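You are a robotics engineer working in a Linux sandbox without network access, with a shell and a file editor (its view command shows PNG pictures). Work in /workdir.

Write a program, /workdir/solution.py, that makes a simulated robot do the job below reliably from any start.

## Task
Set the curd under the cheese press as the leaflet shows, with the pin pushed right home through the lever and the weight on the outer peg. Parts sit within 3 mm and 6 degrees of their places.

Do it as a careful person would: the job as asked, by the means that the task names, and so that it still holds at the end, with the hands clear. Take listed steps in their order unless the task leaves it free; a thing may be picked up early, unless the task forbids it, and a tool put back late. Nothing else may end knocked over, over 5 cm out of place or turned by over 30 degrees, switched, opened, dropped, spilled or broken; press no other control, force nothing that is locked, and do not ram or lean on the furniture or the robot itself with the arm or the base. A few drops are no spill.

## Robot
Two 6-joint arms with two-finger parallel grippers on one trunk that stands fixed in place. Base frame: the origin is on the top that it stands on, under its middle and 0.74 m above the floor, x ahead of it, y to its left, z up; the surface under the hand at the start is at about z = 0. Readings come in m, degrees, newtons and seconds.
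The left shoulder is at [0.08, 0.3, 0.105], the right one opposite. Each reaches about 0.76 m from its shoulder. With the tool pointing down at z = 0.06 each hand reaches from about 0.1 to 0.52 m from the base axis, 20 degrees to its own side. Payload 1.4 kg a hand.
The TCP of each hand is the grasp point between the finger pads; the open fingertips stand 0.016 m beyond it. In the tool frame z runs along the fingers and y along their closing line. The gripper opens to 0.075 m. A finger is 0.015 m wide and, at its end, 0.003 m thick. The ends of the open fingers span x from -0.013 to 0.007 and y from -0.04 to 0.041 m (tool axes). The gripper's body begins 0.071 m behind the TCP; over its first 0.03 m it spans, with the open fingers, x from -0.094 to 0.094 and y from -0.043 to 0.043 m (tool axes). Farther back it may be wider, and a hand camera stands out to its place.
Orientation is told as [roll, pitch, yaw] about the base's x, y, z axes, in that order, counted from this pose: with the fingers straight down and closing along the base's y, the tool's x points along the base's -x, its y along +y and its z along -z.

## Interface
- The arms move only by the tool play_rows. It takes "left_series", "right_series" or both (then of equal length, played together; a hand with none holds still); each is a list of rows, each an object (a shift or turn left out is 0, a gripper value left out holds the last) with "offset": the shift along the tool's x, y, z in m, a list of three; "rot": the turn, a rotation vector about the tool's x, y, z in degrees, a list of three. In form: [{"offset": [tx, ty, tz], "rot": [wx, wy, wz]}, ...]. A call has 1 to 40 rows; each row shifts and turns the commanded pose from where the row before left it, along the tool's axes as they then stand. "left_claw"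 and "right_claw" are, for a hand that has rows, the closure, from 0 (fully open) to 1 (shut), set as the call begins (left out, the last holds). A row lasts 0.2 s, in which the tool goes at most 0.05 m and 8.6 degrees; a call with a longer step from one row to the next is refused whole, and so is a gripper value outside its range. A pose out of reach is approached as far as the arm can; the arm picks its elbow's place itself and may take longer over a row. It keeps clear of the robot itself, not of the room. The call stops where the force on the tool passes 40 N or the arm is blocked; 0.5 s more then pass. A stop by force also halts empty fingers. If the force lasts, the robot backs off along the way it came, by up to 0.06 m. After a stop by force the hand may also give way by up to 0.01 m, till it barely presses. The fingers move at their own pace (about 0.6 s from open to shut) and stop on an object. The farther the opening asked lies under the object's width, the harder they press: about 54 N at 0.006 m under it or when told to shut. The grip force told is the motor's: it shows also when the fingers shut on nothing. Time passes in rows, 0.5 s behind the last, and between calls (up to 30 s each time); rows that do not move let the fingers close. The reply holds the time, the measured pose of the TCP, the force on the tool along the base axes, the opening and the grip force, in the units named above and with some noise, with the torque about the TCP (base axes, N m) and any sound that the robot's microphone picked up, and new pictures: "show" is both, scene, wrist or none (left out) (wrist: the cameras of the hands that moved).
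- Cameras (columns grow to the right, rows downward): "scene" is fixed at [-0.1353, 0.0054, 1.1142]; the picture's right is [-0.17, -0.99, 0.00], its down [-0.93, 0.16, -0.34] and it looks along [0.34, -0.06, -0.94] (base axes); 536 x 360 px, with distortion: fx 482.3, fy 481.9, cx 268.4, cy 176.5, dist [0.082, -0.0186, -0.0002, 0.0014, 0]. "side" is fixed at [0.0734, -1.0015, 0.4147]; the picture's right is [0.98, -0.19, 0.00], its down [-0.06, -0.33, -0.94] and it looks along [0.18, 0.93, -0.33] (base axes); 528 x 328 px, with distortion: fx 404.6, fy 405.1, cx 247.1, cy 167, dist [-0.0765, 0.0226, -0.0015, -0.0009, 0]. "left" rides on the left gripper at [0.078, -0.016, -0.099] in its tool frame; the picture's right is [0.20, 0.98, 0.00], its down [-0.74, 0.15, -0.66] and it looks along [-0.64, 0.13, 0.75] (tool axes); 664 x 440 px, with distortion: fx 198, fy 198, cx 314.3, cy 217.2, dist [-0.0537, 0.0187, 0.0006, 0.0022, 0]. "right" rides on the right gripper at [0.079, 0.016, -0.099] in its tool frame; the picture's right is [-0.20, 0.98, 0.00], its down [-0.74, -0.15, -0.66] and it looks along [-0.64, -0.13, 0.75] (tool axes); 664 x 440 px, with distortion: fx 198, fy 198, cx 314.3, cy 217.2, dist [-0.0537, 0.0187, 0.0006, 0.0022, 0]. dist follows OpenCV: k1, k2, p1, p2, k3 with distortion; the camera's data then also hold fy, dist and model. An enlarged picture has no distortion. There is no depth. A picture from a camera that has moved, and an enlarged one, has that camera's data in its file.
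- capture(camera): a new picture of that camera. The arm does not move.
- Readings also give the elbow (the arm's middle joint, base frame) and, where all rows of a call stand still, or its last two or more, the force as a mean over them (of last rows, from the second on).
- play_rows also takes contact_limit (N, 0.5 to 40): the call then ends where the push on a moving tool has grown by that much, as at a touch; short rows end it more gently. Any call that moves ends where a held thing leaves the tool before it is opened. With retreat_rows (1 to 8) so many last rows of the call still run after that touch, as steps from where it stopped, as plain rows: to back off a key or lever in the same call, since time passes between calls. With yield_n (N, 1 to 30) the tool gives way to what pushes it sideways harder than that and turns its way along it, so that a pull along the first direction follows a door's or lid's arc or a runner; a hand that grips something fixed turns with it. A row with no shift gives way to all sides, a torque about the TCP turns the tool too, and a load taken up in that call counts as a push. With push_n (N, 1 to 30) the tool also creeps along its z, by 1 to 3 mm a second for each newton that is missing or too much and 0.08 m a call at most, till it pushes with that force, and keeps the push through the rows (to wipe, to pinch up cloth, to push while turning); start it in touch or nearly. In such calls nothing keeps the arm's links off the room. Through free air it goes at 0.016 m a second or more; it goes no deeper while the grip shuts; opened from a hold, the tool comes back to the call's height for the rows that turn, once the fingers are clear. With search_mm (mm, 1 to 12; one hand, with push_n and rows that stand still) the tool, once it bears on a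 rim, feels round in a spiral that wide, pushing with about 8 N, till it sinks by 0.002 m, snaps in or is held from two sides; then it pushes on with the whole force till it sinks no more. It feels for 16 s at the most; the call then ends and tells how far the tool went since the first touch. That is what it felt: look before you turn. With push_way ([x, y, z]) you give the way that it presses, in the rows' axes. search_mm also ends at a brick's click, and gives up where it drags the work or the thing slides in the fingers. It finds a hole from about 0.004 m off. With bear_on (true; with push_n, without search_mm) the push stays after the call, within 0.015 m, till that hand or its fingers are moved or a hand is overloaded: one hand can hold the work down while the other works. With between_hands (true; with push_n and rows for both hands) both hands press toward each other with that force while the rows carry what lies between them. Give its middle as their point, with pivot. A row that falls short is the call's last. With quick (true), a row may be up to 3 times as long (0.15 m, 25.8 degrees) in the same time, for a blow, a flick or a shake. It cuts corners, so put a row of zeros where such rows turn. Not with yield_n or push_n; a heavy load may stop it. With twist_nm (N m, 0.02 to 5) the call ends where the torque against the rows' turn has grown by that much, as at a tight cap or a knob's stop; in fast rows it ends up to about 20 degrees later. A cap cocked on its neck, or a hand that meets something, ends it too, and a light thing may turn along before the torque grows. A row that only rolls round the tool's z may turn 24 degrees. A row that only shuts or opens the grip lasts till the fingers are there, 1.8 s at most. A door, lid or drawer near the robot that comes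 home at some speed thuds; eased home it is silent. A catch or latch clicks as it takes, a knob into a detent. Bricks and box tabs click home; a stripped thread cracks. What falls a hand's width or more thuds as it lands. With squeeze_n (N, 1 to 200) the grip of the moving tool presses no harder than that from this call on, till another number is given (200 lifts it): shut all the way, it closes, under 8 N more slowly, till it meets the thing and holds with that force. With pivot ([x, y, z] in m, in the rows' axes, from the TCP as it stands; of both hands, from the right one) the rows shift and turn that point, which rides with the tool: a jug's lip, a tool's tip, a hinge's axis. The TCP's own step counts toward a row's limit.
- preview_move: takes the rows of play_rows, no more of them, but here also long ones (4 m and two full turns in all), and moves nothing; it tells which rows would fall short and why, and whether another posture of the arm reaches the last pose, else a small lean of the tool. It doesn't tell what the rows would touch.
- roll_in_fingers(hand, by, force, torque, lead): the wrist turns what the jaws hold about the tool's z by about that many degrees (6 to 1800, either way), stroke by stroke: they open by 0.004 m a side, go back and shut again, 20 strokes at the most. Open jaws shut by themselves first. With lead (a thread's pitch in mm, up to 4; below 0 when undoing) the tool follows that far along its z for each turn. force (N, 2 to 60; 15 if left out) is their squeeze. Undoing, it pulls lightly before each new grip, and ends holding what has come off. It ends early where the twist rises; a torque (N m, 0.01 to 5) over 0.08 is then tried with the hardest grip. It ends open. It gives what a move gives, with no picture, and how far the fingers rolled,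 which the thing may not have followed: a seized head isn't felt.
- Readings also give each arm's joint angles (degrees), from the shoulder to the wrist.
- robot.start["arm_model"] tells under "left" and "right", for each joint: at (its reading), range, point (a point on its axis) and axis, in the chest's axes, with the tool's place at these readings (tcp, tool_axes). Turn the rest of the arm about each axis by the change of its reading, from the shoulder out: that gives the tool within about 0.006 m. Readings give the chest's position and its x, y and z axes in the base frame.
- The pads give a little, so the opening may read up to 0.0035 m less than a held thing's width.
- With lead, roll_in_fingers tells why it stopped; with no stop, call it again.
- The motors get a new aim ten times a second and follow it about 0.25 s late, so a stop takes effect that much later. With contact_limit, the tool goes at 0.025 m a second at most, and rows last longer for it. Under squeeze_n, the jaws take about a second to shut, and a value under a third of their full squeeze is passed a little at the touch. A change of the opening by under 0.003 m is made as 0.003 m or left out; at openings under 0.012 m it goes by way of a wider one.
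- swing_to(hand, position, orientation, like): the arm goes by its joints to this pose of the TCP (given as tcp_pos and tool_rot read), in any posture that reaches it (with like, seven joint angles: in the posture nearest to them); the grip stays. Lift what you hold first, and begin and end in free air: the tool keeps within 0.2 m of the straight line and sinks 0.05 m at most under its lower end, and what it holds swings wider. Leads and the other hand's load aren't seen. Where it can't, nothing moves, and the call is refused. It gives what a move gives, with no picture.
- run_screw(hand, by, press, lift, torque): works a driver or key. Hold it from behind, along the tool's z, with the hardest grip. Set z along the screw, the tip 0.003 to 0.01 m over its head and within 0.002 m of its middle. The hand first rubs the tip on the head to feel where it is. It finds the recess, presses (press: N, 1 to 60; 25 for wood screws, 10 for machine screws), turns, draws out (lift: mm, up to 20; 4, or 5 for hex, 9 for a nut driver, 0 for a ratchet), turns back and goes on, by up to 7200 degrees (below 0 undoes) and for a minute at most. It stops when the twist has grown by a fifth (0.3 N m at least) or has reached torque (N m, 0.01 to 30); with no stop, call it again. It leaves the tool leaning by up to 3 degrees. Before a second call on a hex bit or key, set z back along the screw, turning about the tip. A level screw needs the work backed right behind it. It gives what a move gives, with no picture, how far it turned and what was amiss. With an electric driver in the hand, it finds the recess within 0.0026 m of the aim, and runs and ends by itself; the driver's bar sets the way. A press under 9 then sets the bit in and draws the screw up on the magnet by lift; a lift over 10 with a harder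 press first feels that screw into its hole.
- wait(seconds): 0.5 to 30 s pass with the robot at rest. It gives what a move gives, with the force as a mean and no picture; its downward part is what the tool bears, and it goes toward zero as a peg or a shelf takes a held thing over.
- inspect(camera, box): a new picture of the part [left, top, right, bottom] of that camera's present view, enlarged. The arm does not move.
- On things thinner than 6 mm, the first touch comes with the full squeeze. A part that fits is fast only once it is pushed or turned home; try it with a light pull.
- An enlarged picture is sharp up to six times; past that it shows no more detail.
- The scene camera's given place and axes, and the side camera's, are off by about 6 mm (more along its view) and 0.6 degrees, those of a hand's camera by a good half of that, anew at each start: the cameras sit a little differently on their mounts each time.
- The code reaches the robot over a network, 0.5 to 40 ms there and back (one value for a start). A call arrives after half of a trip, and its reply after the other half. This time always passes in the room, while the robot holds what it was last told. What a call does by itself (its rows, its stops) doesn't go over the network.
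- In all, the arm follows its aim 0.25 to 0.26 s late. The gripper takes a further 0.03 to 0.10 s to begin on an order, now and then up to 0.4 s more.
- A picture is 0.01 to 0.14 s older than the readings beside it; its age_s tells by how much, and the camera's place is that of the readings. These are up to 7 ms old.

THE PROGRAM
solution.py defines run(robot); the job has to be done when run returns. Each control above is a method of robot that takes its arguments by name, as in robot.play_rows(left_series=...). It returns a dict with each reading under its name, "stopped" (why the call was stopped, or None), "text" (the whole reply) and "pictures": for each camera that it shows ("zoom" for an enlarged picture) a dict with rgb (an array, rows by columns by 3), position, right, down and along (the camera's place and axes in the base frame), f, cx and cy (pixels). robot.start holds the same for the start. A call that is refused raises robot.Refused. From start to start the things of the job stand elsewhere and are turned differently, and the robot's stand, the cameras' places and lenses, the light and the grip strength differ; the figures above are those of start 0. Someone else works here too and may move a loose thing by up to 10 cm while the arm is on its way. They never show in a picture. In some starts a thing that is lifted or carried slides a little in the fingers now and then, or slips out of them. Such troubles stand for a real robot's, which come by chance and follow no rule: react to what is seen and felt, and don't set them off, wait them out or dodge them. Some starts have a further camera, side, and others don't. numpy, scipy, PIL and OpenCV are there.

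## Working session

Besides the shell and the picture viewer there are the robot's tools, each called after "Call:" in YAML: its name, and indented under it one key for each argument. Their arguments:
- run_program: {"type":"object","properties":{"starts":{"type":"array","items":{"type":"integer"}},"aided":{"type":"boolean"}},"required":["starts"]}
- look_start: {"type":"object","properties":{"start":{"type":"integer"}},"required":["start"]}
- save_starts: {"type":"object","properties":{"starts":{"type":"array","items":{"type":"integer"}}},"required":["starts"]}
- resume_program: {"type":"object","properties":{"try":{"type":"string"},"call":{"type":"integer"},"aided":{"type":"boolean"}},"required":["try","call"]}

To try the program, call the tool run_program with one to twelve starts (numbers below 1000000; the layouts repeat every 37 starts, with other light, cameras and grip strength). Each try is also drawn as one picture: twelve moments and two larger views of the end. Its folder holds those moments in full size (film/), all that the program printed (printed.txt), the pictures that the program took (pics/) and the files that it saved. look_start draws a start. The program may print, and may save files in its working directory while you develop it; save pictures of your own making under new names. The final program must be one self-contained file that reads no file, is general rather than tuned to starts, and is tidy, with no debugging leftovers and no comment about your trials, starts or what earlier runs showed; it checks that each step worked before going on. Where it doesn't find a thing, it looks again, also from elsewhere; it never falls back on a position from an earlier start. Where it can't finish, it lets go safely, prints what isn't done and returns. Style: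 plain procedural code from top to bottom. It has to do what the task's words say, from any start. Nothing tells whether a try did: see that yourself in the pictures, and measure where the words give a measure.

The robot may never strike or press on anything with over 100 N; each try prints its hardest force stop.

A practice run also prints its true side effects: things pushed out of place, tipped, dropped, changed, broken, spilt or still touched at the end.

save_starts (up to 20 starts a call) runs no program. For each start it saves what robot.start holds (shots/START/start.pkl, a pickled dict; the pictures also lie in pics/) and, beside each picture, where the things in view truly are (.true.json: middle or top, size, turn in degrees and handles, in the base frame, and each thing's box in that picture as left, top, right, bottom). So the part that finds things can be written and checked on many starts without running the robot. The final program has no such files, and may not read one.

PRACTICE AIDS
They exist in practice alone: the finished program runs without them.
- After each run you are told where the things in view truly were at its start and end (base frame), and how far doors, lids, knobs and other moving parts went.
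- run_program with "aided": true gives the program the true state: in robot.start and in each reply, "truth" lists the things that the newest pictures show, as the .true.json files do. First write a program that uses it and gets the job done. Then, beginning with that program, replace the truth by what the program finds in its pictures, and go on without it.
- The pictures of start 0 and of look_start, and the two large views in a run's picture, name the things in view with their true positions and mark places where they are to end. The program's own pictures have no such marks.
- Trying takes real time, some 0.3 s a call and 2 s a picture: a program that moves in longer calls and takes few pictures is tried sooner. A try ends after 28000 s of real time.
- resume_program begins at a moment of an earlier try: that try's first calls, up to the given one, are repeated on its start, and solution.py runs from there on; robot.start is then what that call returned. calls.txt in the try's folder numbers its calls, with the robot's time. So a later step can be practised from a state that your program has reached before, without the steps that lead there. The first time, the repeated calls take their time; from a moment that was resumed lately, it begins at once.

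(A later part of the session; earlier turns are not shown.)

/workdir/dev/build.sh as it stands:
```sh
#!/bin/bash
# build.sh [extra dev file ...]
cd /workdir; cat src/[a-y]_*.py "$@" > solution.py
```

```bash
        arm = min(ready_arms(cell), key=lambda arm: abs(np.linalg.norm(point - SHOULDER[arm["hand"]]) - 0.33))
        make_way(cell, arm)
        options = lookouts(cell, arm, point, 0.22, 0.38)
        wanted[near[best]] *= 0.3
        if len(options):
            travel(cell, arm, options[0])
            worth, frame = search_near(cell, arm, name, point, 0.17)
            if worth > FOUND:
                cell["things"][name] = tidy_pose(name, frame)
                return
            wanted[near[best] & in_sight((tool_pose(arm) @ camera_mount(arm))[:3, 3], places, thing_solids(cell) + TRUNK)] *= 0.1
    raise Trouble(f"the {name} is nowhere to be seen")


def measure_grip(cell, arm):
    """Find how the held part sits in the fingers, where it may have slid or swung."""
    name, tool = arm["held"], tool_pose(arm)
    shape, guess, others = BODIES[name], tool @ arm["grip"], thing_solids(cell)
    if name == "curd":
        shape = squashed(shape, arm["grip"][1, :3], arm["gap"] / PARTS[name]["widths"][1])
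    view = hand_view(cell, arm, surroundings(name, guess, 0.012))
    pads = tool @ shift((0, 0, 0.009))
    slips = grid(span(0.014, 0.002), [0], span(0.014, 0.002), [0], span(11 * DEG, 1.2 * MM / shape["size"]), [0])
    doubt = spread(np.array([3, 1.5, 3]) * MM, np.array([3 if name == "dish" else 1, 4, 1]) * DEG, tool[:3, :3])
    fits = []
    for swing in np.array([0, 20, -20, 40, -40, 60, -60]) * DEG:
        seed = pads @ turn(1, swing) @ inverse(pads) @ guess
        frames = pads @ twist(slips) @ inverse(pads) @ seed
        start = frames[(scan(view, shape, seed, frames, others, 1.2 * MM) - np.linalg.norm(slips * (4, 0, 4, 0, 0.2, 0), axis=1)).argmax()]
        frame, _, share = fit_pose(shape, start, [view], others, (start, spread_at(start, pads, doubt)), np.array([3, 2, 1.5, 1, 0.7, 0.5]) * MM)
        fits.append((share * (0.9 if swing else 1), frame))
        if fits[0][0] > 0.7:
            break
    share, frame = max(fits, key=lambda fit: fit[0])
    say("grip", name, round(share, 2), np.round(untwist(inverse(pads) @ frame @ inverse(guess) @ pads) * UNITS, 1), arm["gap"])  #dbg
    snap("grip_" + name, view, {name: frame}, tool=tool, gap=arm["gap"])  #dbg
    if share < 0.4:
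        raise Trouble(f"the {name} is not in the fingers as it should be")
    arm["grip"] = inverse(tool) @ frame


def press_offset(cell, arm):
    """How the press appears displaced to this arm as it now stands, and the covariance of that."""
    press = cell["things"]["press"]
    view = hand_view(cell, arm, surroundings("press", press, 0.005))
    seen, told, share = sight_press(cell, arm, view, False)
    say("press", round(share, 2), np.round(gap_between(press, seen) * UNITS, 1))  #dbg
    snap("press", view, {"press": seen}, q=arm["q"])  #dbg
    doubt = np.linalg.inv(told + np.linalg.inv(camera_spread(view, press, 1.2 * MM, 0.3 * DEG)))
    return seen @ inverse(press), doubt + camera_spread(view, press, 0.2 * MM, 0.05 * DEG)


def view_on_press(cell, arm, name, offset):
    """A close view of a thing on the press, its expected pose in that view, and what may hide it."""
    frame = offset @ cell["things"][name]
    view = hand_view(cell, arm, surroundings(name, frame, 0.012))
    others = placed(thing_solids(cell, [name]), offset) + visible_others(dict(cell, things={}), arm, name)
    return view, frame, others


def sight_host(cell, arm, name):
    """Where a thing that is to take the next part appears to this arm."""
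    offset, doubt = press_offset(cell, arm)
    if name == "press":
        return offset @ cell["things"][name]
    view, frame, others = view_on_press(cell, arm, name, offset)
    prior = frame, spread_at(frame, cell["things"]["press"], doubt) + spread(np.array([0.7, 0.7, 0.3]) * MM, 0.3 * DEG)
    found, _, share = fit_pose(BODIES[name], frame, [view], others, prior, np.array([3, 2, 1.5, 1, 0.7]) * MM)
    say("host", name, round(share, 2), np.round(gap_between(frame, found) * UNITS, 1))  #dbg
    snap("host_" + name, view, {name: found})  #dbg
    if share < 0.3:
        cell["upset"] = True
        raise Trouble(f"the {name} is no longer in its place")
    return found


def sight_placed(cell, arm, name):
    """Update the pose of a part that should be in its seat, or forget it if it does not show there."""
    offset, _ = press_offset(cell, arm)
    cell["things"][name] = seat_of(cell, name)
    view, frame, others = view_on_press(cell, arm, name, offset)
    set_tone(view, thing_solids(cell))
    worth, found, share = refit(view, name, frame, others)
    say("placed", name, round(worth, 2), round(share, 2), np.round(untwist(inverse(frame) @ found) * UNITS, 1))  #dbg
    snap("on_" + name, view, {name: found})  #dbg
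    cell["things"][name] = inverse(offset) @ found
    if share < 0.4:
        del cell["things"][name]


'''
s=s.replace('''def hand_view(''','''def ready_arms(cell):
    return [arm for arm in cell["arms"].values() if arm["calibrated"]]


def hand_view(''').replace('''"""Search the hand's view for a part round about a point, and note where it is. Tells if it was found."""''','''"""Search the hand's view for a part round about a point. Gives the best find's merit and pose."""''')
open('src/h_hand.py','w').write(s)
E
cat > src/i_plan.py <<'E'
# ---------------------------------------------------------------- the parts, and how to hold them

def part(host, seat, entry, widths, squeeze, mass, holds, ways=(np.eye(4),)):
    """A part goes into its seat on the host over the last stretch (entry) of its way there.

    A hold is a point of the part and how far up the fingers it lies; the first is the best. All in mm.
    The ways turn the holds about the part's own axes.
    """
    grips, merits = [], []
    for rank, (*point, depth) in enumerate(holds):
        pad = np.array([1.25 - depth / 2, 0, 16 - depth]) * MM
        leans = turn(1, np.arange(0, 360, 10) * DEG)
        for way in ways:
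            grips.append(shift(point[0] * MM * X) @ way @ shift((0, point[1] * MM, point[2] * MM)) @ leans @ shift(-pad))
            merits += [-0.1 * rank] * len(leans)
    return dict(host=host, seat=seat, entry=entry * MM, widths=np.array(widths) * MM, squeeze=squeeze, mass=mass,
                grips=np.concatenate(grips), merits=np.array(merits))


LEVER_WAYS = [turn(0, roll * DEG) @ turn(2, flip * DEG) for roll in (0, 90, -90) for flip in (0, 180)]
PARTS = {
    "dish": part("press", shift(20 * MM * Z), 6, (3, 4), 30, 0.1, [(0, 48.7, 15, 7), (0, -48.7, 15, 7)]),
    "mould": part("dish", shift(4 * MM * Z), 19, (60, 60), 25, 0.1, [(0, 0, 54, 10), (0, 0, 60, 6)]),
    "curd": part("mould", np.eye(4), 70, (44, 50.4), 4, 0.1, [(0, 0, 41, 6)]),
    "follower": part("mould", shift(48 * MM * Z), 22, (24, 24), 30, 0.03, [(0, 0, 29, 7), (0, 0, 31, 4)]),
    "rod": part("follower", shift(22 * MM * Z), 14, (18, 24), 30, 0.08, [(0, 0, 41, 8), (0, 0, 41, 5)]),
    "lever": part("press", shift(HINGE), 30, (14, 22), 50, 0.1, [(100, 0, 2, 8), (120, 0, 2, 6), (80, 0, 2, 8)], LEVER_WAYS),
    "pin": part("press", shift(HINGE - 19.5 * MM * Y) @ turn(0, -np.pi / 2), 47, (19, 20), 60, 0.03, [(0, 0, -12, 7), (0, 0, -12, 4)]),
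    "weight": part("lever", shift((PEGS[1], 0, 14 * MM)), 16, (45, 45), 60, 0.5, [(0, 0, 29, 10), (0, 0, 35, 7)]),
}
SPINS = {name: turn(2, np.arange(0, 1 if name == "lever" else 360, 15) * DEG) for name in PARTS}
# Tool poses, in the pin's frame, at which the shut fingertips meet the back of its head.
PUSHES = shift(-20 * MM * Z) @ turn(1, span(60, 15) * DEG) @ shift(np.array([-1, 0, -16]) * MM)
HOVER = 12 * MM
STANDOFF = 60 * MM


def opening(name):
    return min(OPEN, PARTS[name]["widths"][1] + 13 * MM)


def holds(arm, name):
    least, most = PARTS[name]["widths"]
    return 0.7 * least < arm["gap"] < most + 3 * MM


def seat_of(cell, name):
    return cell["things"][PARTS[name]["host"]] @ PARTS[name]["seat"]


def way_out(name, seat):
    """The direction in which a part leaves its seat."""
    return -seat[:3, 2] if name == "pin" else seat[:3, 2]


def seat_error(name, seat, frame):
    """How far a part stands out of its seat, how far it is beside it, and its tilt."""
    local = inverse(seat) @ frame
    tilt = np.linalg.norm(untwist(local)[3:]) if name == "lever" else np.arccos(min(local[2, 2], 1))
    return (frame[:3, 3] - seat[:3, 3]) @ way_out(name, seat), np.linalg.norm(local[:2, 3]), tilt


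def rate_routes(cell, arm, name, routes, able):
    """How comfortable it is for the arm to pass through each row of tool poses; -inf if it cannot."""
    scores = np.full(able.shape, -np.inf)
    q = joints_for(arm, routes[able])
    room = joint_room(arm, q).min(-1)
    able[able] = room > 3 * DEG
    if able.any():
        q, room, tools = q[room > 3 * DEG], room[room > 3 * DEG], routes[able][:, 0]
        solids = TRUNK + cell["walls"] + [PRECINCTS[hand] for hand in HANDS if hand != arm["hand"]] + thing_solids(cell, [name])
        frames = true_frames(arm, q.reshape(-1, 6))
        balls = gripper_balls(opening(name))[len(PALM_BALLS):]
        fingers = hand_clearance(arm, frames, balls, solids).reshape(len(q), -1).min(1)
        rest = np.minimum(link_clearance(arm, frames, solids), hand_clearance(arm, frames, PALM_BALLS, solids)).reshape(len(q), -1).min(1)
        ease = np.minimum(room / (15 * DEG), 1) + np.minimum(fingers / (5 * MM), 1) + np.minimum(rest / 0.025, 1)
        strain = abs(q[:, 0, 4:] * (0.15, 0.08)).sum(1) + 0.3 * abs(np.arccos(-tools[:, 2, 2].clip(-1, 1)) - 20 * DEG)
        strain += 3 * (np.linalg.norm(tools[:, :3, 3] - SHOULDER[arm["hand"]], axis=1) - 0.42).clip(0)
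        strain += sum(0.7 * (miss(tools, failed) < 25 * MM) for failed in arm["failed"])
        scores[able] = np.where((fingers > 0.8 * MM) & (rest > 7 * MM), ease - strain, -np.inf)
    return scores


def on_table_ratings(cell, arm, name, frame, grips):
    """Ratings (grips x spins) for taking a part from this pose or setting it down there, and the tool poses."""
    tools = frame @ SPINS[name] @ grips[:, None]
    routes = np.stack([tools, tools @ shift(-0.02 * Z), tools @ shift(-STANDOFF * Z), shift(0.04 * Z) @ tools], 2)
    slant = abs(tools[..., 2, 1])
    return rate_routes(cell, arm, name, routes, (tools[..., 2, 2] < -0.2) & (slant < 0.45)) - 1.5 * slant, tools


def held_back(name, grips):
    """How far above its seat the curd is let go, as the fingers do not fit into the mould."""
    if name != "curd":
        return np.zeros(len(grips))
    return PARTS[name]["entry"] + 4 * MM - carry(grips, FINGER_BALLS[:, :3])[..., 2].min(1)


def seat_ratings(cell, arm, name, grips):
    """Ratings (grips x spins) for putting a part into its seat, and the tool poses at which it would sit there."""
    seat = seat_of(cell, name)
    tools, out = seat @ SPINS[name] @ grips[:, None], way_out(name, seat)
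    lowest = shift((held_back(name, grips)[:, None, None] + (3 * MM if name == "pin" else 0)) * out) @ tools
    routes = np.stack([lowest, lowest @ shift(-0.02 * Z), lowest @ shift(-0.045 * Z), shift(out * (PARTS[name]["entry"] + HOVER)) @ tools], 2)
    return rate_routes(cell, arm, name, routes, tools[..., 2, 2] < 0.3), tools


def usable_grips(name):
    """The grips in which only the fingers' pads meet the part, and their merits."""
    grips, merits = PARTS[name]["grips"], PARTS[name]["merits"]
    balls, solids = gripper_balls(opening(name)), placed(BODIES[name]["solids"], shift(Z))
    free = np.min([ball_clearance(carry(shift(Z) @ grips @ shift(-back * Z), balls[:, :3]), balls[:, 3], solids) for back in (0, 0.02)], axis=0)
    return grips[free > 1.5 * MM], merits[free > 1.5 * MM]


def plan_take(cell, arm, name, spot, nearby):
    """The best tool pose for taking a part in order to put it into its seat, or down at a spot."""
    grips, merits = usable_grips(name)
    taking, tools = on_table_ratings(cell, arm, name, cell["things"][name], grips)
    putting, _ = seat_ratings(cell, arm, name, grips) if spot is None else on_table_ratings(cell, arm, name, spot, grips)
    scores = taking + (putting.max(1) + merits)[:, None]
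    if nearby:
        scores -= 0.4 * (np.linalg.norm(gap_between(tools, tool_pose(arm))[..., 3:], axis=-1) > 8 * DEG)
    say("plan", name, arm["hand"], round(scores.max(), 2), np.degrees(joints_for(arm, tools.reshape(-1, 4, 4)[scores.argmax()])).round())  #dbg
    if scores.max() == -np.inf:
        raise Trouble(f"the {name} cannot be taken as it lies")
    return tools.reshape(-1, 4, 4)[scores.argmax()]


def free_spots(cell, name, lies):
    """Poses on the table, in random order, in which a part would lie well clear of everything."""
    places = cell["dice"].uniform((0.1, -0.45, 0), (0.5, 0.45, 0), (500, 3))
    frames = shift(places) @ np.array(lies)[cell["dice"].integers(len(lies), size=len(places))]
    skin = carry(frames, BODIES[name]["skin"][::3])
    solids = TRUNK + cell["walls"] + list(PRECINCTS.values()) + thing_solids(cell, [name])
    return frames[np.min([distance_to(solid, skin).min(1) for solid in solids], axis=0) > 0.02]


def resting_lies(name, frame):
    """The ways in which a part may be set down: the right way up, or on its side if it is to be turned over."""
    if name in ("lever", "pin"):
        return USUAL_LIES[name][:len(ANY_WAY)]
    return ODD_LIES[name][-9:] if frame[2, 2] < -0.7 else USUAL_LIES[name][:1]


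def choose_move(cell, name):
    """The arm that is to take a part, and a spot to set it down at if it is better taken from there to its seat."""
    grips, merits = usable_grips(name)
    arms, frame = ready_arms(cell), cell["things"][name]
    taking = np.array([on_table_ratings(cell, arm, name, frame, grips)[0].max(1) + merits for arm in arms])
    seating = np.array([seat_ratings(cell, arm, name, grips)[0].max(1) for arm in arms])
    direct = (taking + seating).max(1)
    best = direct.max() + 1 + cell["relays"], arms[(direct - [0.3 * parked(arm) for arm in arms]).argmax()], None
    for spot in free_spots(cell, name, resting_lies(name, frame))[:80]:
        if best[0] > 5:
            break
        there = np.array([on_table_ratings(cell, arm, name, spot, grips)[0].max(1) for arm in arms])
        first, second = (taking + there).max(1), (there + merits + seating).max()
        nearer = -5 - 10 * np.linalg.norm(spot[:3, 3] - seat_of(cell, name)[:3, 3])
        rating = min(first.max() + 0.5, max(second, nearer))
        if rating > best[0]:
            best = rating, arms[first.argmax()], spot
    say("choose", name, direct.round(2), round(best[0], 2), best[1]["hand"], None if best[2] is None else np.round(untwist(best[2]) * UNITS))  #dbg
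    if best[0] == -np.inf:
        raise Trouble(f"the {name} cannot be taken as it lies")
    return best[1:]


E
cat > src/j_steps.py <<'E'
# ---------------------------------------------------------------- the steps

def approach(cell, arm, name, spot):
    """Bring the open hand over a part and look at it, until it lies as expected. Gives the tool pose for taking it."""
    if arm["gap"] > opening(name):
        set_fingers(cell, arm, opening(name))
    for looks in range(6):
        there = looks > 0 and look_again(cell, arm, name)
        before, arm["aim"] = arm["aim"], plan_take(cell, arm, name, spot, looks > 0)
        if there and miss(arm["aim"], before) < 16 * MM:
            return arm["aim"]
        travel(cell, arm, joints_for(arm, arm["aim"] @ shift(-STANDOFF * Z)))
        set_fingers(cell, arm, opening(name))
    raise Trouble(f"the {name} is never where it is expected")


def take(cell, arm, name, spot):
    tool = approach(cell, arm, name, spot)
    settle(cell, arm, tool @ shift(-0.035 * Z), 0.8 * MM)
    if feel_to(cell, arm, tool, 14, 0.005) < 4 * MM:
        set_fingers(cell, arm, 0, PARTS[name]["squeeze"])
    say("closed", name, arm["gap"], np.round(gap_between(tool_pose(arm), tool) * UNITS, 1))  #dbg
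    if not holds(arm, name):
        set_fingers(cell, arm, opening(name))
        withdraw(cell, arm)
        raise Trouble(f"the fingers did not close on the {name} as they should")
    grip = inverse(tool_pose(arm)) @ cell["things"].pop(name)
    grip[1, 3] = (inverse(tool) @ tool_pose(arm) @ grip)[1, 3]
    arm.update(held=name, grip=grip, load=PARTS[name]["mass"])
    expect_free(cell, glide(cell, arm, shift(0.04 * Z) @ tool, 0.008))
    measure_grip(cell, arm)


def least_turn(arm, frame):
    """The tool pose that gives the held part this pose, but for its spin, with the least turn of the tool."""
    spins = turn(2, np.arange(0, 0.1 if arm["held"] == "lever" else 360, 0.25) * DEG)
    tools = frame @ spins @ inverse(arm["grip"])
    return tools[(tools[:, :3, :3] * tool_pose(arm)[:3, :3]).sum((1, 2)).argmax()]


def let_go(cell, arm):
    name = arm["held"]
    cell["things"][name] = tool_pose(arm) @ arm["grip"]
    set_fingers(cell, arm, opening(name))
    arm.update(held=None, load=0)
    withdraw(cell, arm)


def set_down(cell, arm, spot):
    """Put the held part down on the table: at the spot if that can be, else wherever it goes best."""
    name, frame = arm["held"], tool_pose(arm) @ arm["grip"]
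    options = [] if spot is None else [(3, spot)]
    options += [(0, free) for free in free_spots(cell, name, resting_lies(name, frame))[:25]]
    options += [(-5, free) for free in free_spots(cell, name, lying(name, pose(frame[:3, :3]), spins=ANY_WAY))[:10]]
    best = -np.inf, None, None
    for bonus, free in options:
        ratings, tools = on_table_ratings(cell, arm, name, free, inverse(arm["grip"])[None])
        rating = ratings.max() + bonus - np.linalg.norm(free[:3, 3] - frame[:3, 3])
        best = max(best, (rating, free, tools[0, ratings.argmax()]), key=lambda option: option[0])
    rating, spot, arm["aim"] = best
    if spot is None:
        raise Trouble(f"there is no place to put the {name} down")
    travel(cell, arm, joints_for(arm, shift(0.03 * Z) @ arm["aim"]))
    measure_grip(cell, arm)
    tool = least_turn(arm, spot)
    settle(cell, arm, shift(0.015 * Z) @ tool, 1.5 * MM)
    feel_to(cell, arm, shift(-0.5 * MM * Z) @ tool, 8)
    let_go(cell, arm)
    cell["relays"] += 1


def slide_in(cell, arm, name, aside):
    """Line the held part up with its seat by sight, and slide it in. Tells if it got there; if not, it is drawn back."""
    seat = sight_host(cell, arm, PARTS[name]["host"]) @ PARTS[name]["seat"]
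    measure_grip(cell, arm)
    entry, out, tool = PARTS[name]["entry"], way_out(name, seat), least_turn(arm, seat)
    sight = seat[:3, 3] + entry * out - (tool_pose(arm) @ camera_mount(arm))[:3, 3]
    tool = shift(aside * unit(sight - out * (sight @ out))) @ tool
    short = held_back(name, inverse(arm["grip"])[None])[0]
    settle(cell, arm, shift(out * (entry + 4 * MM)) @ tool, 0.5 * MM)
    inside = False
    try:
        feel_to(cell, arm, shift(out * short) @ tool, 20 if name == "pin" else 12)
        measure_grip(cell, arm)
        height, beside, tilt = seat_error(name, seat, tool_pose(arm) @ arm["grip"])
        say("inside", name, np.round([(height - short) * 1000, beside * 1000, tilt / DEG], 1))  #dbg
        inside = height - short < max(3 * MM, 0.2 * entry) and beside < 5 * MM and tilt < 6 * DEG
    finally:
        if not inside:
            glide(cell, arm, shift(out * (entry + HOVER)) @ tool, 0.008)
    return inside


def push_pin(cell, arm, force):
    """Push the pin's head up to the post with the shut fingertips."""
    seat = seat_of(cell, "pin")
    out, tools = way_out("pin", seat), seat @ SPINS["pin"] @ PUSHES[:, None]
    back = seat_error("pin", seat, cell["things"]["pin"])[0] + 0.02
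    routes = np.stack([shift(out * step) @ tools for step in (-0.005, back / 2, back)], 2)
    scores = rate_routes(cell, arm, "pin", routes, tools[..., 2, 2] < 0.3) - 3 * miss(tools, tool_pose(arm))
    if scores.max() == -np.inf:
        raise Trouble("the pin's head is out of reach")
    tool = arm["aim"] = tools.reshape(-1, 4, 4)[scores.argmax()]
    set_fingers(cell, arm, 0)
    travel(cell, arm, joints_for(arm, shift(out * back) @ tool))
    tool = press_offset(cell, arm)[0] @ tool
    settle(cell, arm, shift(out * (back - 0.008)) @ tool, MM)
    stopped = glide(cell, arm, shift(-0.018 * out) @ tool, 0.002, contact_limit=force)
    say("push", np.round(gap_between(tool_pose(arm), tool) * UNITS, 1), arm["force"], stopped and stopped[:90])  #dbg
    glide(cell, arm, shift(out * 0.03) @ tool, 0.008)
    set_fingers(cell, arm, OPEN)


def is_seated(cell, arm, name):
    """Look whether a part sits in its place."""
    sight_placed(cell, arm, name)
    if name not in cell["things"]:
        return False
    height, beside, tilt = seat_error(name, seat_of(cell, name), cell["things"][name])
    say("seated", name, np.round([height * 1000, beside * 1000, tilt / DEG], 1))  #dbg
    return -8 * MM < height < 2.5 * MM and beside < 3 * MM and tilt < (1.6 if name == "dish" else 3.5) * DEG


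def put_in(cell, arm, name):
    """Carry the held part to its seat, slide it in and let go."""
    ratings, tools = seat_ratings(cell, arm, name, inverse(arm["grip"])[None])
    say("seat", round(ratings.max(), 2))  #dbg
    if ratings.max() == -np.inf:
        raise Trouble(f"the {name} cannot be put in as it is held")
    arm["aim"] = tools[0, ratings.argmax()]
    travel(cell, arm, joints_for(arm, shift(way_out(name, seat_of(cell, name)) * (PARTS[name]["entry"] + HOVER)) @ arm["aim"]))
    if not any(slide_in(cell, arm, name, aside * MM) for aside in (0, 0, 2.5, -2.5, 5, -5)):
        cell["upset"] = True
        raise Trouble(f"the {name} does not go in")
    let_go(cell, arm)
    if name == "pin":
        push_pin(cell, arm, 20)


def review(cell, arm):
    """Look at the topmost fitted part from two sides if need be; while it is amiss, take it off the list."""
    while cell["fitted"]:
        name = cell["fitted"][-1]
        frame = seat_of(cell, name)
        middle = carry(frame, [BODIES[name]["middle"]])[0]
        options = lookouts(cell, arm, middle, 0.15, 0.3)[:40]
        eyes = (true_frames(arm, options)[-1] @ camera_mount(arm))[:, :3, 3]
        shown = np.array([in_sight(eye, carry(frame, BODIES[name]["skin"]), thing_solids(cell, [name])).mean() for eye in eyes])
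        for _ in range(min(2, len(options))):
            best = shown.argmax()
            travel(cell, arm, options[best])
            if is_seated(cell, arm, name):
                return
            shown *= np.where(np.linalg.norm(eyes - eyes[best], axis=1) < 0.08, 0.3, 1)
        cell["fitted"].pop()


def pin_in_hole(cell):
    height, beside, tilt = seat_error("pin", seat_of(cell, "pin"), cell["things"]["pin"])
    return height < 0.04 and beside < 6 * MM and tilt < 12 * DEG


def next_step(cell):
    """Bring the next part to its seat, or to where it can be better taken from."""
    name = list(PARTS)[len(cell["fitted"])]
    say("=====", name)  #dbg
    if name not in cell["things"]:
        survey(cell)
    if name not in cell["things"]:
        look_around(cell, name)
    if name == "pin" and pin_in_hole(cell):
        arm = min(ready_arms(cell), key=parked)
        push_pin(cell, arm, 35)
    else:
        arm, spot = choose_move(cell, name)
        make_way(cell, arm)
        checkpoint(cell, name)  #dbg
        take(cell, arm, name, spot)
        if spot is not None:
            return set_down(cell, arm, spot)
        put_in(cell, arm, name)
    cell["fitted"].append(name)
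    if not is_seated(cell, arm, name):
        cell["upset"] = True
        raise Trouble(f"the {name} does not seem to sit right")
    cell["relays"] = 0


def recover(cell):
    """After a trouble: empty the hands, and check the press if something may have been disturbed."""
    for arm in cell["arms"].values():
        name = arm["held"]
        if arm["aim"] is not None:
            arm["failed"].append(arm["aim"])
            arm["aim"] = None
        if name:
            set_fingers(cell, arm, 0, PARTS[name]["squeeze"])
        if name and holds(arm, name):
            set_down(cell, arm, None)
        elif name:
            arm.update(held=None, load=0)
            cell.update({"upset": True, "lost at": tool_pose(arm)[:3, 3] * (1, 1, 0)})
            cell["empty"].pop(name, None)
            if np.linalg.norm((tool_pose(arm) @ arm["grip"] - seat_of(cell, name))[:3, 3]) < PARTS[name]["entry"] + 0.03:
                cell["fitted"].append(name)
    if cell["upset"] and ready_arms(cell):
        arm = min(ready_arms(cell), key=parked)
        make_way(cell, arm)
        set_fingers(cell, arm, OPEN)
        review(cell, arm)
    cell["upset"] = False


def set_up(robot):
    arms = {hand: dict(hand=hand, errors=USUAL_ERRORS, calibrated=False, sightings=[], held=None, load=0, aim=None, failed=[])
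            for hand in HANDS}
    cell = {"robot": robot, "arms": arms, "scene": camera_pose(robot.start["pictures"]["scene"]), "dice": np.random.default_rng(0),
            "things": {}, "walls": [], "fitted": [], "empty": {}, "lost at": 0.3 * X, "relays": 0, "upset": False}
    note_readings(cell, robot.start)
    for arm in arms.values():
        play_joints(cell, arm, [lift_toward_ready(arm["q"], 1), READY])
    return cell


def work(cell):
    if "press" not in cell["things"]:
        survey(cell)
    for arm in reversed(cell["arms"].values()):
        if not arm["sightings"]:
            make_way(cell, arm)
            calibrate(cell, arm)
    while len(cell["fitted"]) < len(PARTS):
        next_step(cell)


def run(robot):
    cell = set_up(robot) if not RESUME else resume(robot)
    cell["robot"] = Counted(robot) if not RESUME else cell["robot"]  #dbg
    for attempt in range(12):
        try:
            if attempt:
                recover(cell)
            work(cell)
            break
        except (Trouble, robot.Refused) as trouble:
            say("TROUBLE", trouble)  #dbg
            print("Trouble:", trouble)
    for arm in cell["arms"].values():
        park(cell, arm)
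    say("END", cell["fitted"])  #dbg


E
cat >> src/y_debug.py <<'E'
import glob  #dbg
class Counted:  #dbg
    def __init__(s, r, n=0): s.r = r; s.n = n; s.start = r.start; s.Refused = r.Refused  #dbg
    def __getattr__(s, k):  #dbg
        def f(**a):  #dbg
            out = getattr(s.r, k)(**a); s.n += 1  #dbg
            t = [l for l in out["text"].split("\n") if not l.startswith(("left_", "right_", "chest", "t:", "left joints", "right joints")) and "cx and cy" not in l]  #dbg
            if t and "changed by as much" not in t[0]: say("TEXT", s.n + 2, k, t)  #dbg
            return out  #dbg
        return f  #dbg
def checkpoint(cell, tag):  #dbg
    n = cell["robot"].n + 2  #dbg
    pickle.dump(dict({k: v for k, v in cell.items() if k != "robot"}, start=cell["robot"].start, n=n - 2), open(f"cp{n:03d}_{tag}.pkl", "wb")); say("checkpoint", n, tag)  #dbg
def resume(robot):  #dbg
    cell = pickle.load(open(glob.glob("/workdir/runs/" + RESUME)[0], "rb"))  #dbg
    cell["robot"] = Counted(robot, cell.pop("n")); cell["robot"].start = cell.pop("start"); note_readings(cell, robot.start)  #dbg
    return cell  #dbg
E
python - <<'E'
p='/workdir/src/e_motion.py'; s=open(p).read()
s=s.replace('''def park(cell, arm):
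    if joint_distance(arm["q"], LEANING_BACK[-1]) > 0.05:
''','''def parked(arm):
    return joint_distance(arm["q"], LEANING_BACK[-1]) < 0.05


def park(cell, arm):
    if not parked(arm):
''')
open(p,'w').write(s)
E
cat > dev/go.sh <<'E'
#!/bin/bash
# go.sh [resume pattern]
cd /workdir; dev/build.sh; echo "RESUME='$1'" >> solution.py; python -c "import ast;ast.parse(open('solution.py').read())"; python -m pyflakes solution.py 2>/dev/null
E
dev/go.sh; cd dev; cat > t_plan.py <<'E'
from load import *
def say(*a):
    if a[0]=='choose': print('   ',*a[1:],'%.0fs'%(time.time()-t0))
for s in map(int,sys.argv[1:]):
    cell=pickle.load(open(f'/tmp/cell{s}.pkl','rb')); cell.update(walls=placed(WALLS,shift(cell['things']['press'][:3,3])),relays=0,dice=np.random.default_rng(0)); print(s)
    for a in cell['arms'].values(): a.update(calibrated=True,failed=[])
    for n in PARTS:
        cell['things'][n]=tidy_pose(n,cell['things'][n]); cell['relays']=0
        for k in range(3):
            t0=time.time()
            try: arm,spot=choose_move(cell,n)
            except Trouble: break
            if spot is None: break
            cell['things'][n]=spot; cell['relays']+=1
        cell['things'][n]=seat_of(cell,n)
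E
(python t_plan.py 0 1 2 3 4 > /tmp/a.txt & python t_plan.py 5 6 7 8 9 > /tmp/b.txt; wait); cat /tmp/a.txt /tmp/b.txt | grep -v "^    \(dish\|mould\|curd\|rod\|weight\|follower\).*\] \(6\|7\)\.[0-9]* [a-z]* None"
```

```text
0
1
2
3
4
5
6
7
8
9
```

```bash
cd /workdir && ls && ls src dev runs && wc -l src/*.py && cat dev/go.sh dev/lg.sh && grep choose dev/log.txt | tail -30
```

```text
dev
pics
runs
shots
solution.py
src
start0
dev:
ba.py
ba1.pkl
ba2.py
ba3.py
build.sh
e1.py
e2.py
e3.py
err.py
err2.py
go.sh
gr.py
gr2.py
kin.py
lg.sh
load.py
log.txt
mk.sh
mot.py
show.py
sn.py
surv.py
t_col.py
t_curd.py
t_err3.py
t_err4.py
t_f9.py
t_f9b.py
t_feet.py
t_park.py
t_plan.py
t_post.py
t_rod.py
t_search.py
t_why.py
tl.py
views8.pkl
vis.py
x1.py
x2.py
x3.py
x4.py
x5.py

runs:
002_start1
003_start1
004_start8
005_start8
006_start8
007_start8
008_start18
009_start18
010_start0
010_start1
010_start2
010_start3
010_start4
010_start5
010_start6
010_start7
010_start8
010_start9
011_start8
012_start9
013_start9
014_start9
015_start9

src:
a_core.py
b_shapes.py
c_vision.py
d_arms.py
e_motion.py
f_search.py
g_survey.py
h_hand.py
i_plan.py
j_steps.py
y_debug.py
  147 src/a_core.py
  259 src/b_shapes.py
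  182 src/c_vision.py
  122 src/d_arms.py
  180 src/e_motion.py
  183 src/f_search.py
   96 src/g_survey.py
  243 src/h_hand.py
  168 src/i_plan.py
  252 src/j_steps.py
   27 src/y_debug.py
 1859 total
#!/bin/bash
# go.sh [resume pattern]
cd /workdir; dev/build.sh; echo "RESUME='$1'" >> solution.py; python -c "import ast;ast.parse(open('solution.py').read())"; python -m pyflakes solution.py 2>/dev/null
#!/bin/bash
d=$(ls -d /workdir/runs/*_start$1 | tail -1); grep -v "^\[v\|misfit\|^calibrate" $d/log.txt | cut -c1-200 | tail -${2:-60}
choose dish [5.33 -inf] 6.33 left None
choose mould [5.09 5.32] 6.32 right None
choose rod [5.98 5.91] 6.98 left None
choose curd [5.06 5.75] 6.75 right None
choose lever [4.62 5.04] 6.04 right None
choose pin [4.68 5.04] 6.04 right None
choose follower [5.13 5.82] 6.82 right None
choose weight [4.64 5.82] 6.82 right None
choose rod [-inf 5.91] 6.91 right None
choose lever [-inf -inf] 5.08 right [ 369. -401.   11.   -0.   -0. -140.]
choose lever [-inf 5.08] 7.08 right None
choose pin [-inf 4.76] 5.76 right None
choose weight [-inf 5.83] 6.83 right None
choose dish [5.62 -inf] 6.62 left None
choose mould [5.23 5.51] 6.51 right None
choose curd [5.37 5.47] 6.47 right None
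choose follower [5.64 5.91] 6.91 right None
choose rod [5.99 5.74] 6.99 left None
choose lever [-inf 4.86] 5.86 right None
choose pin [-inf 5.36] 6.36 right None
choose weight [4.74 3.87] 5.74 left None
choose dish [4.89 5.54] 6.54 right None
choose mould [5.07 5.25] 6.25 left None
choose curd [5.12 -inf] 6.12 left None
choose follower [-inf 5.91] 6.91 right None
choose rod [-inf 5.74] 6.74 right None
choose lever [-inf -inf] 5.07 right [ 369. -401.   11.   -0.   -0. -140.]
choose lever [-inf 5.07] 7.07 right None
choose pin [-inf 3.91] 4.91 right None
choose weight [-inf 4.22] 5.22 right None
```

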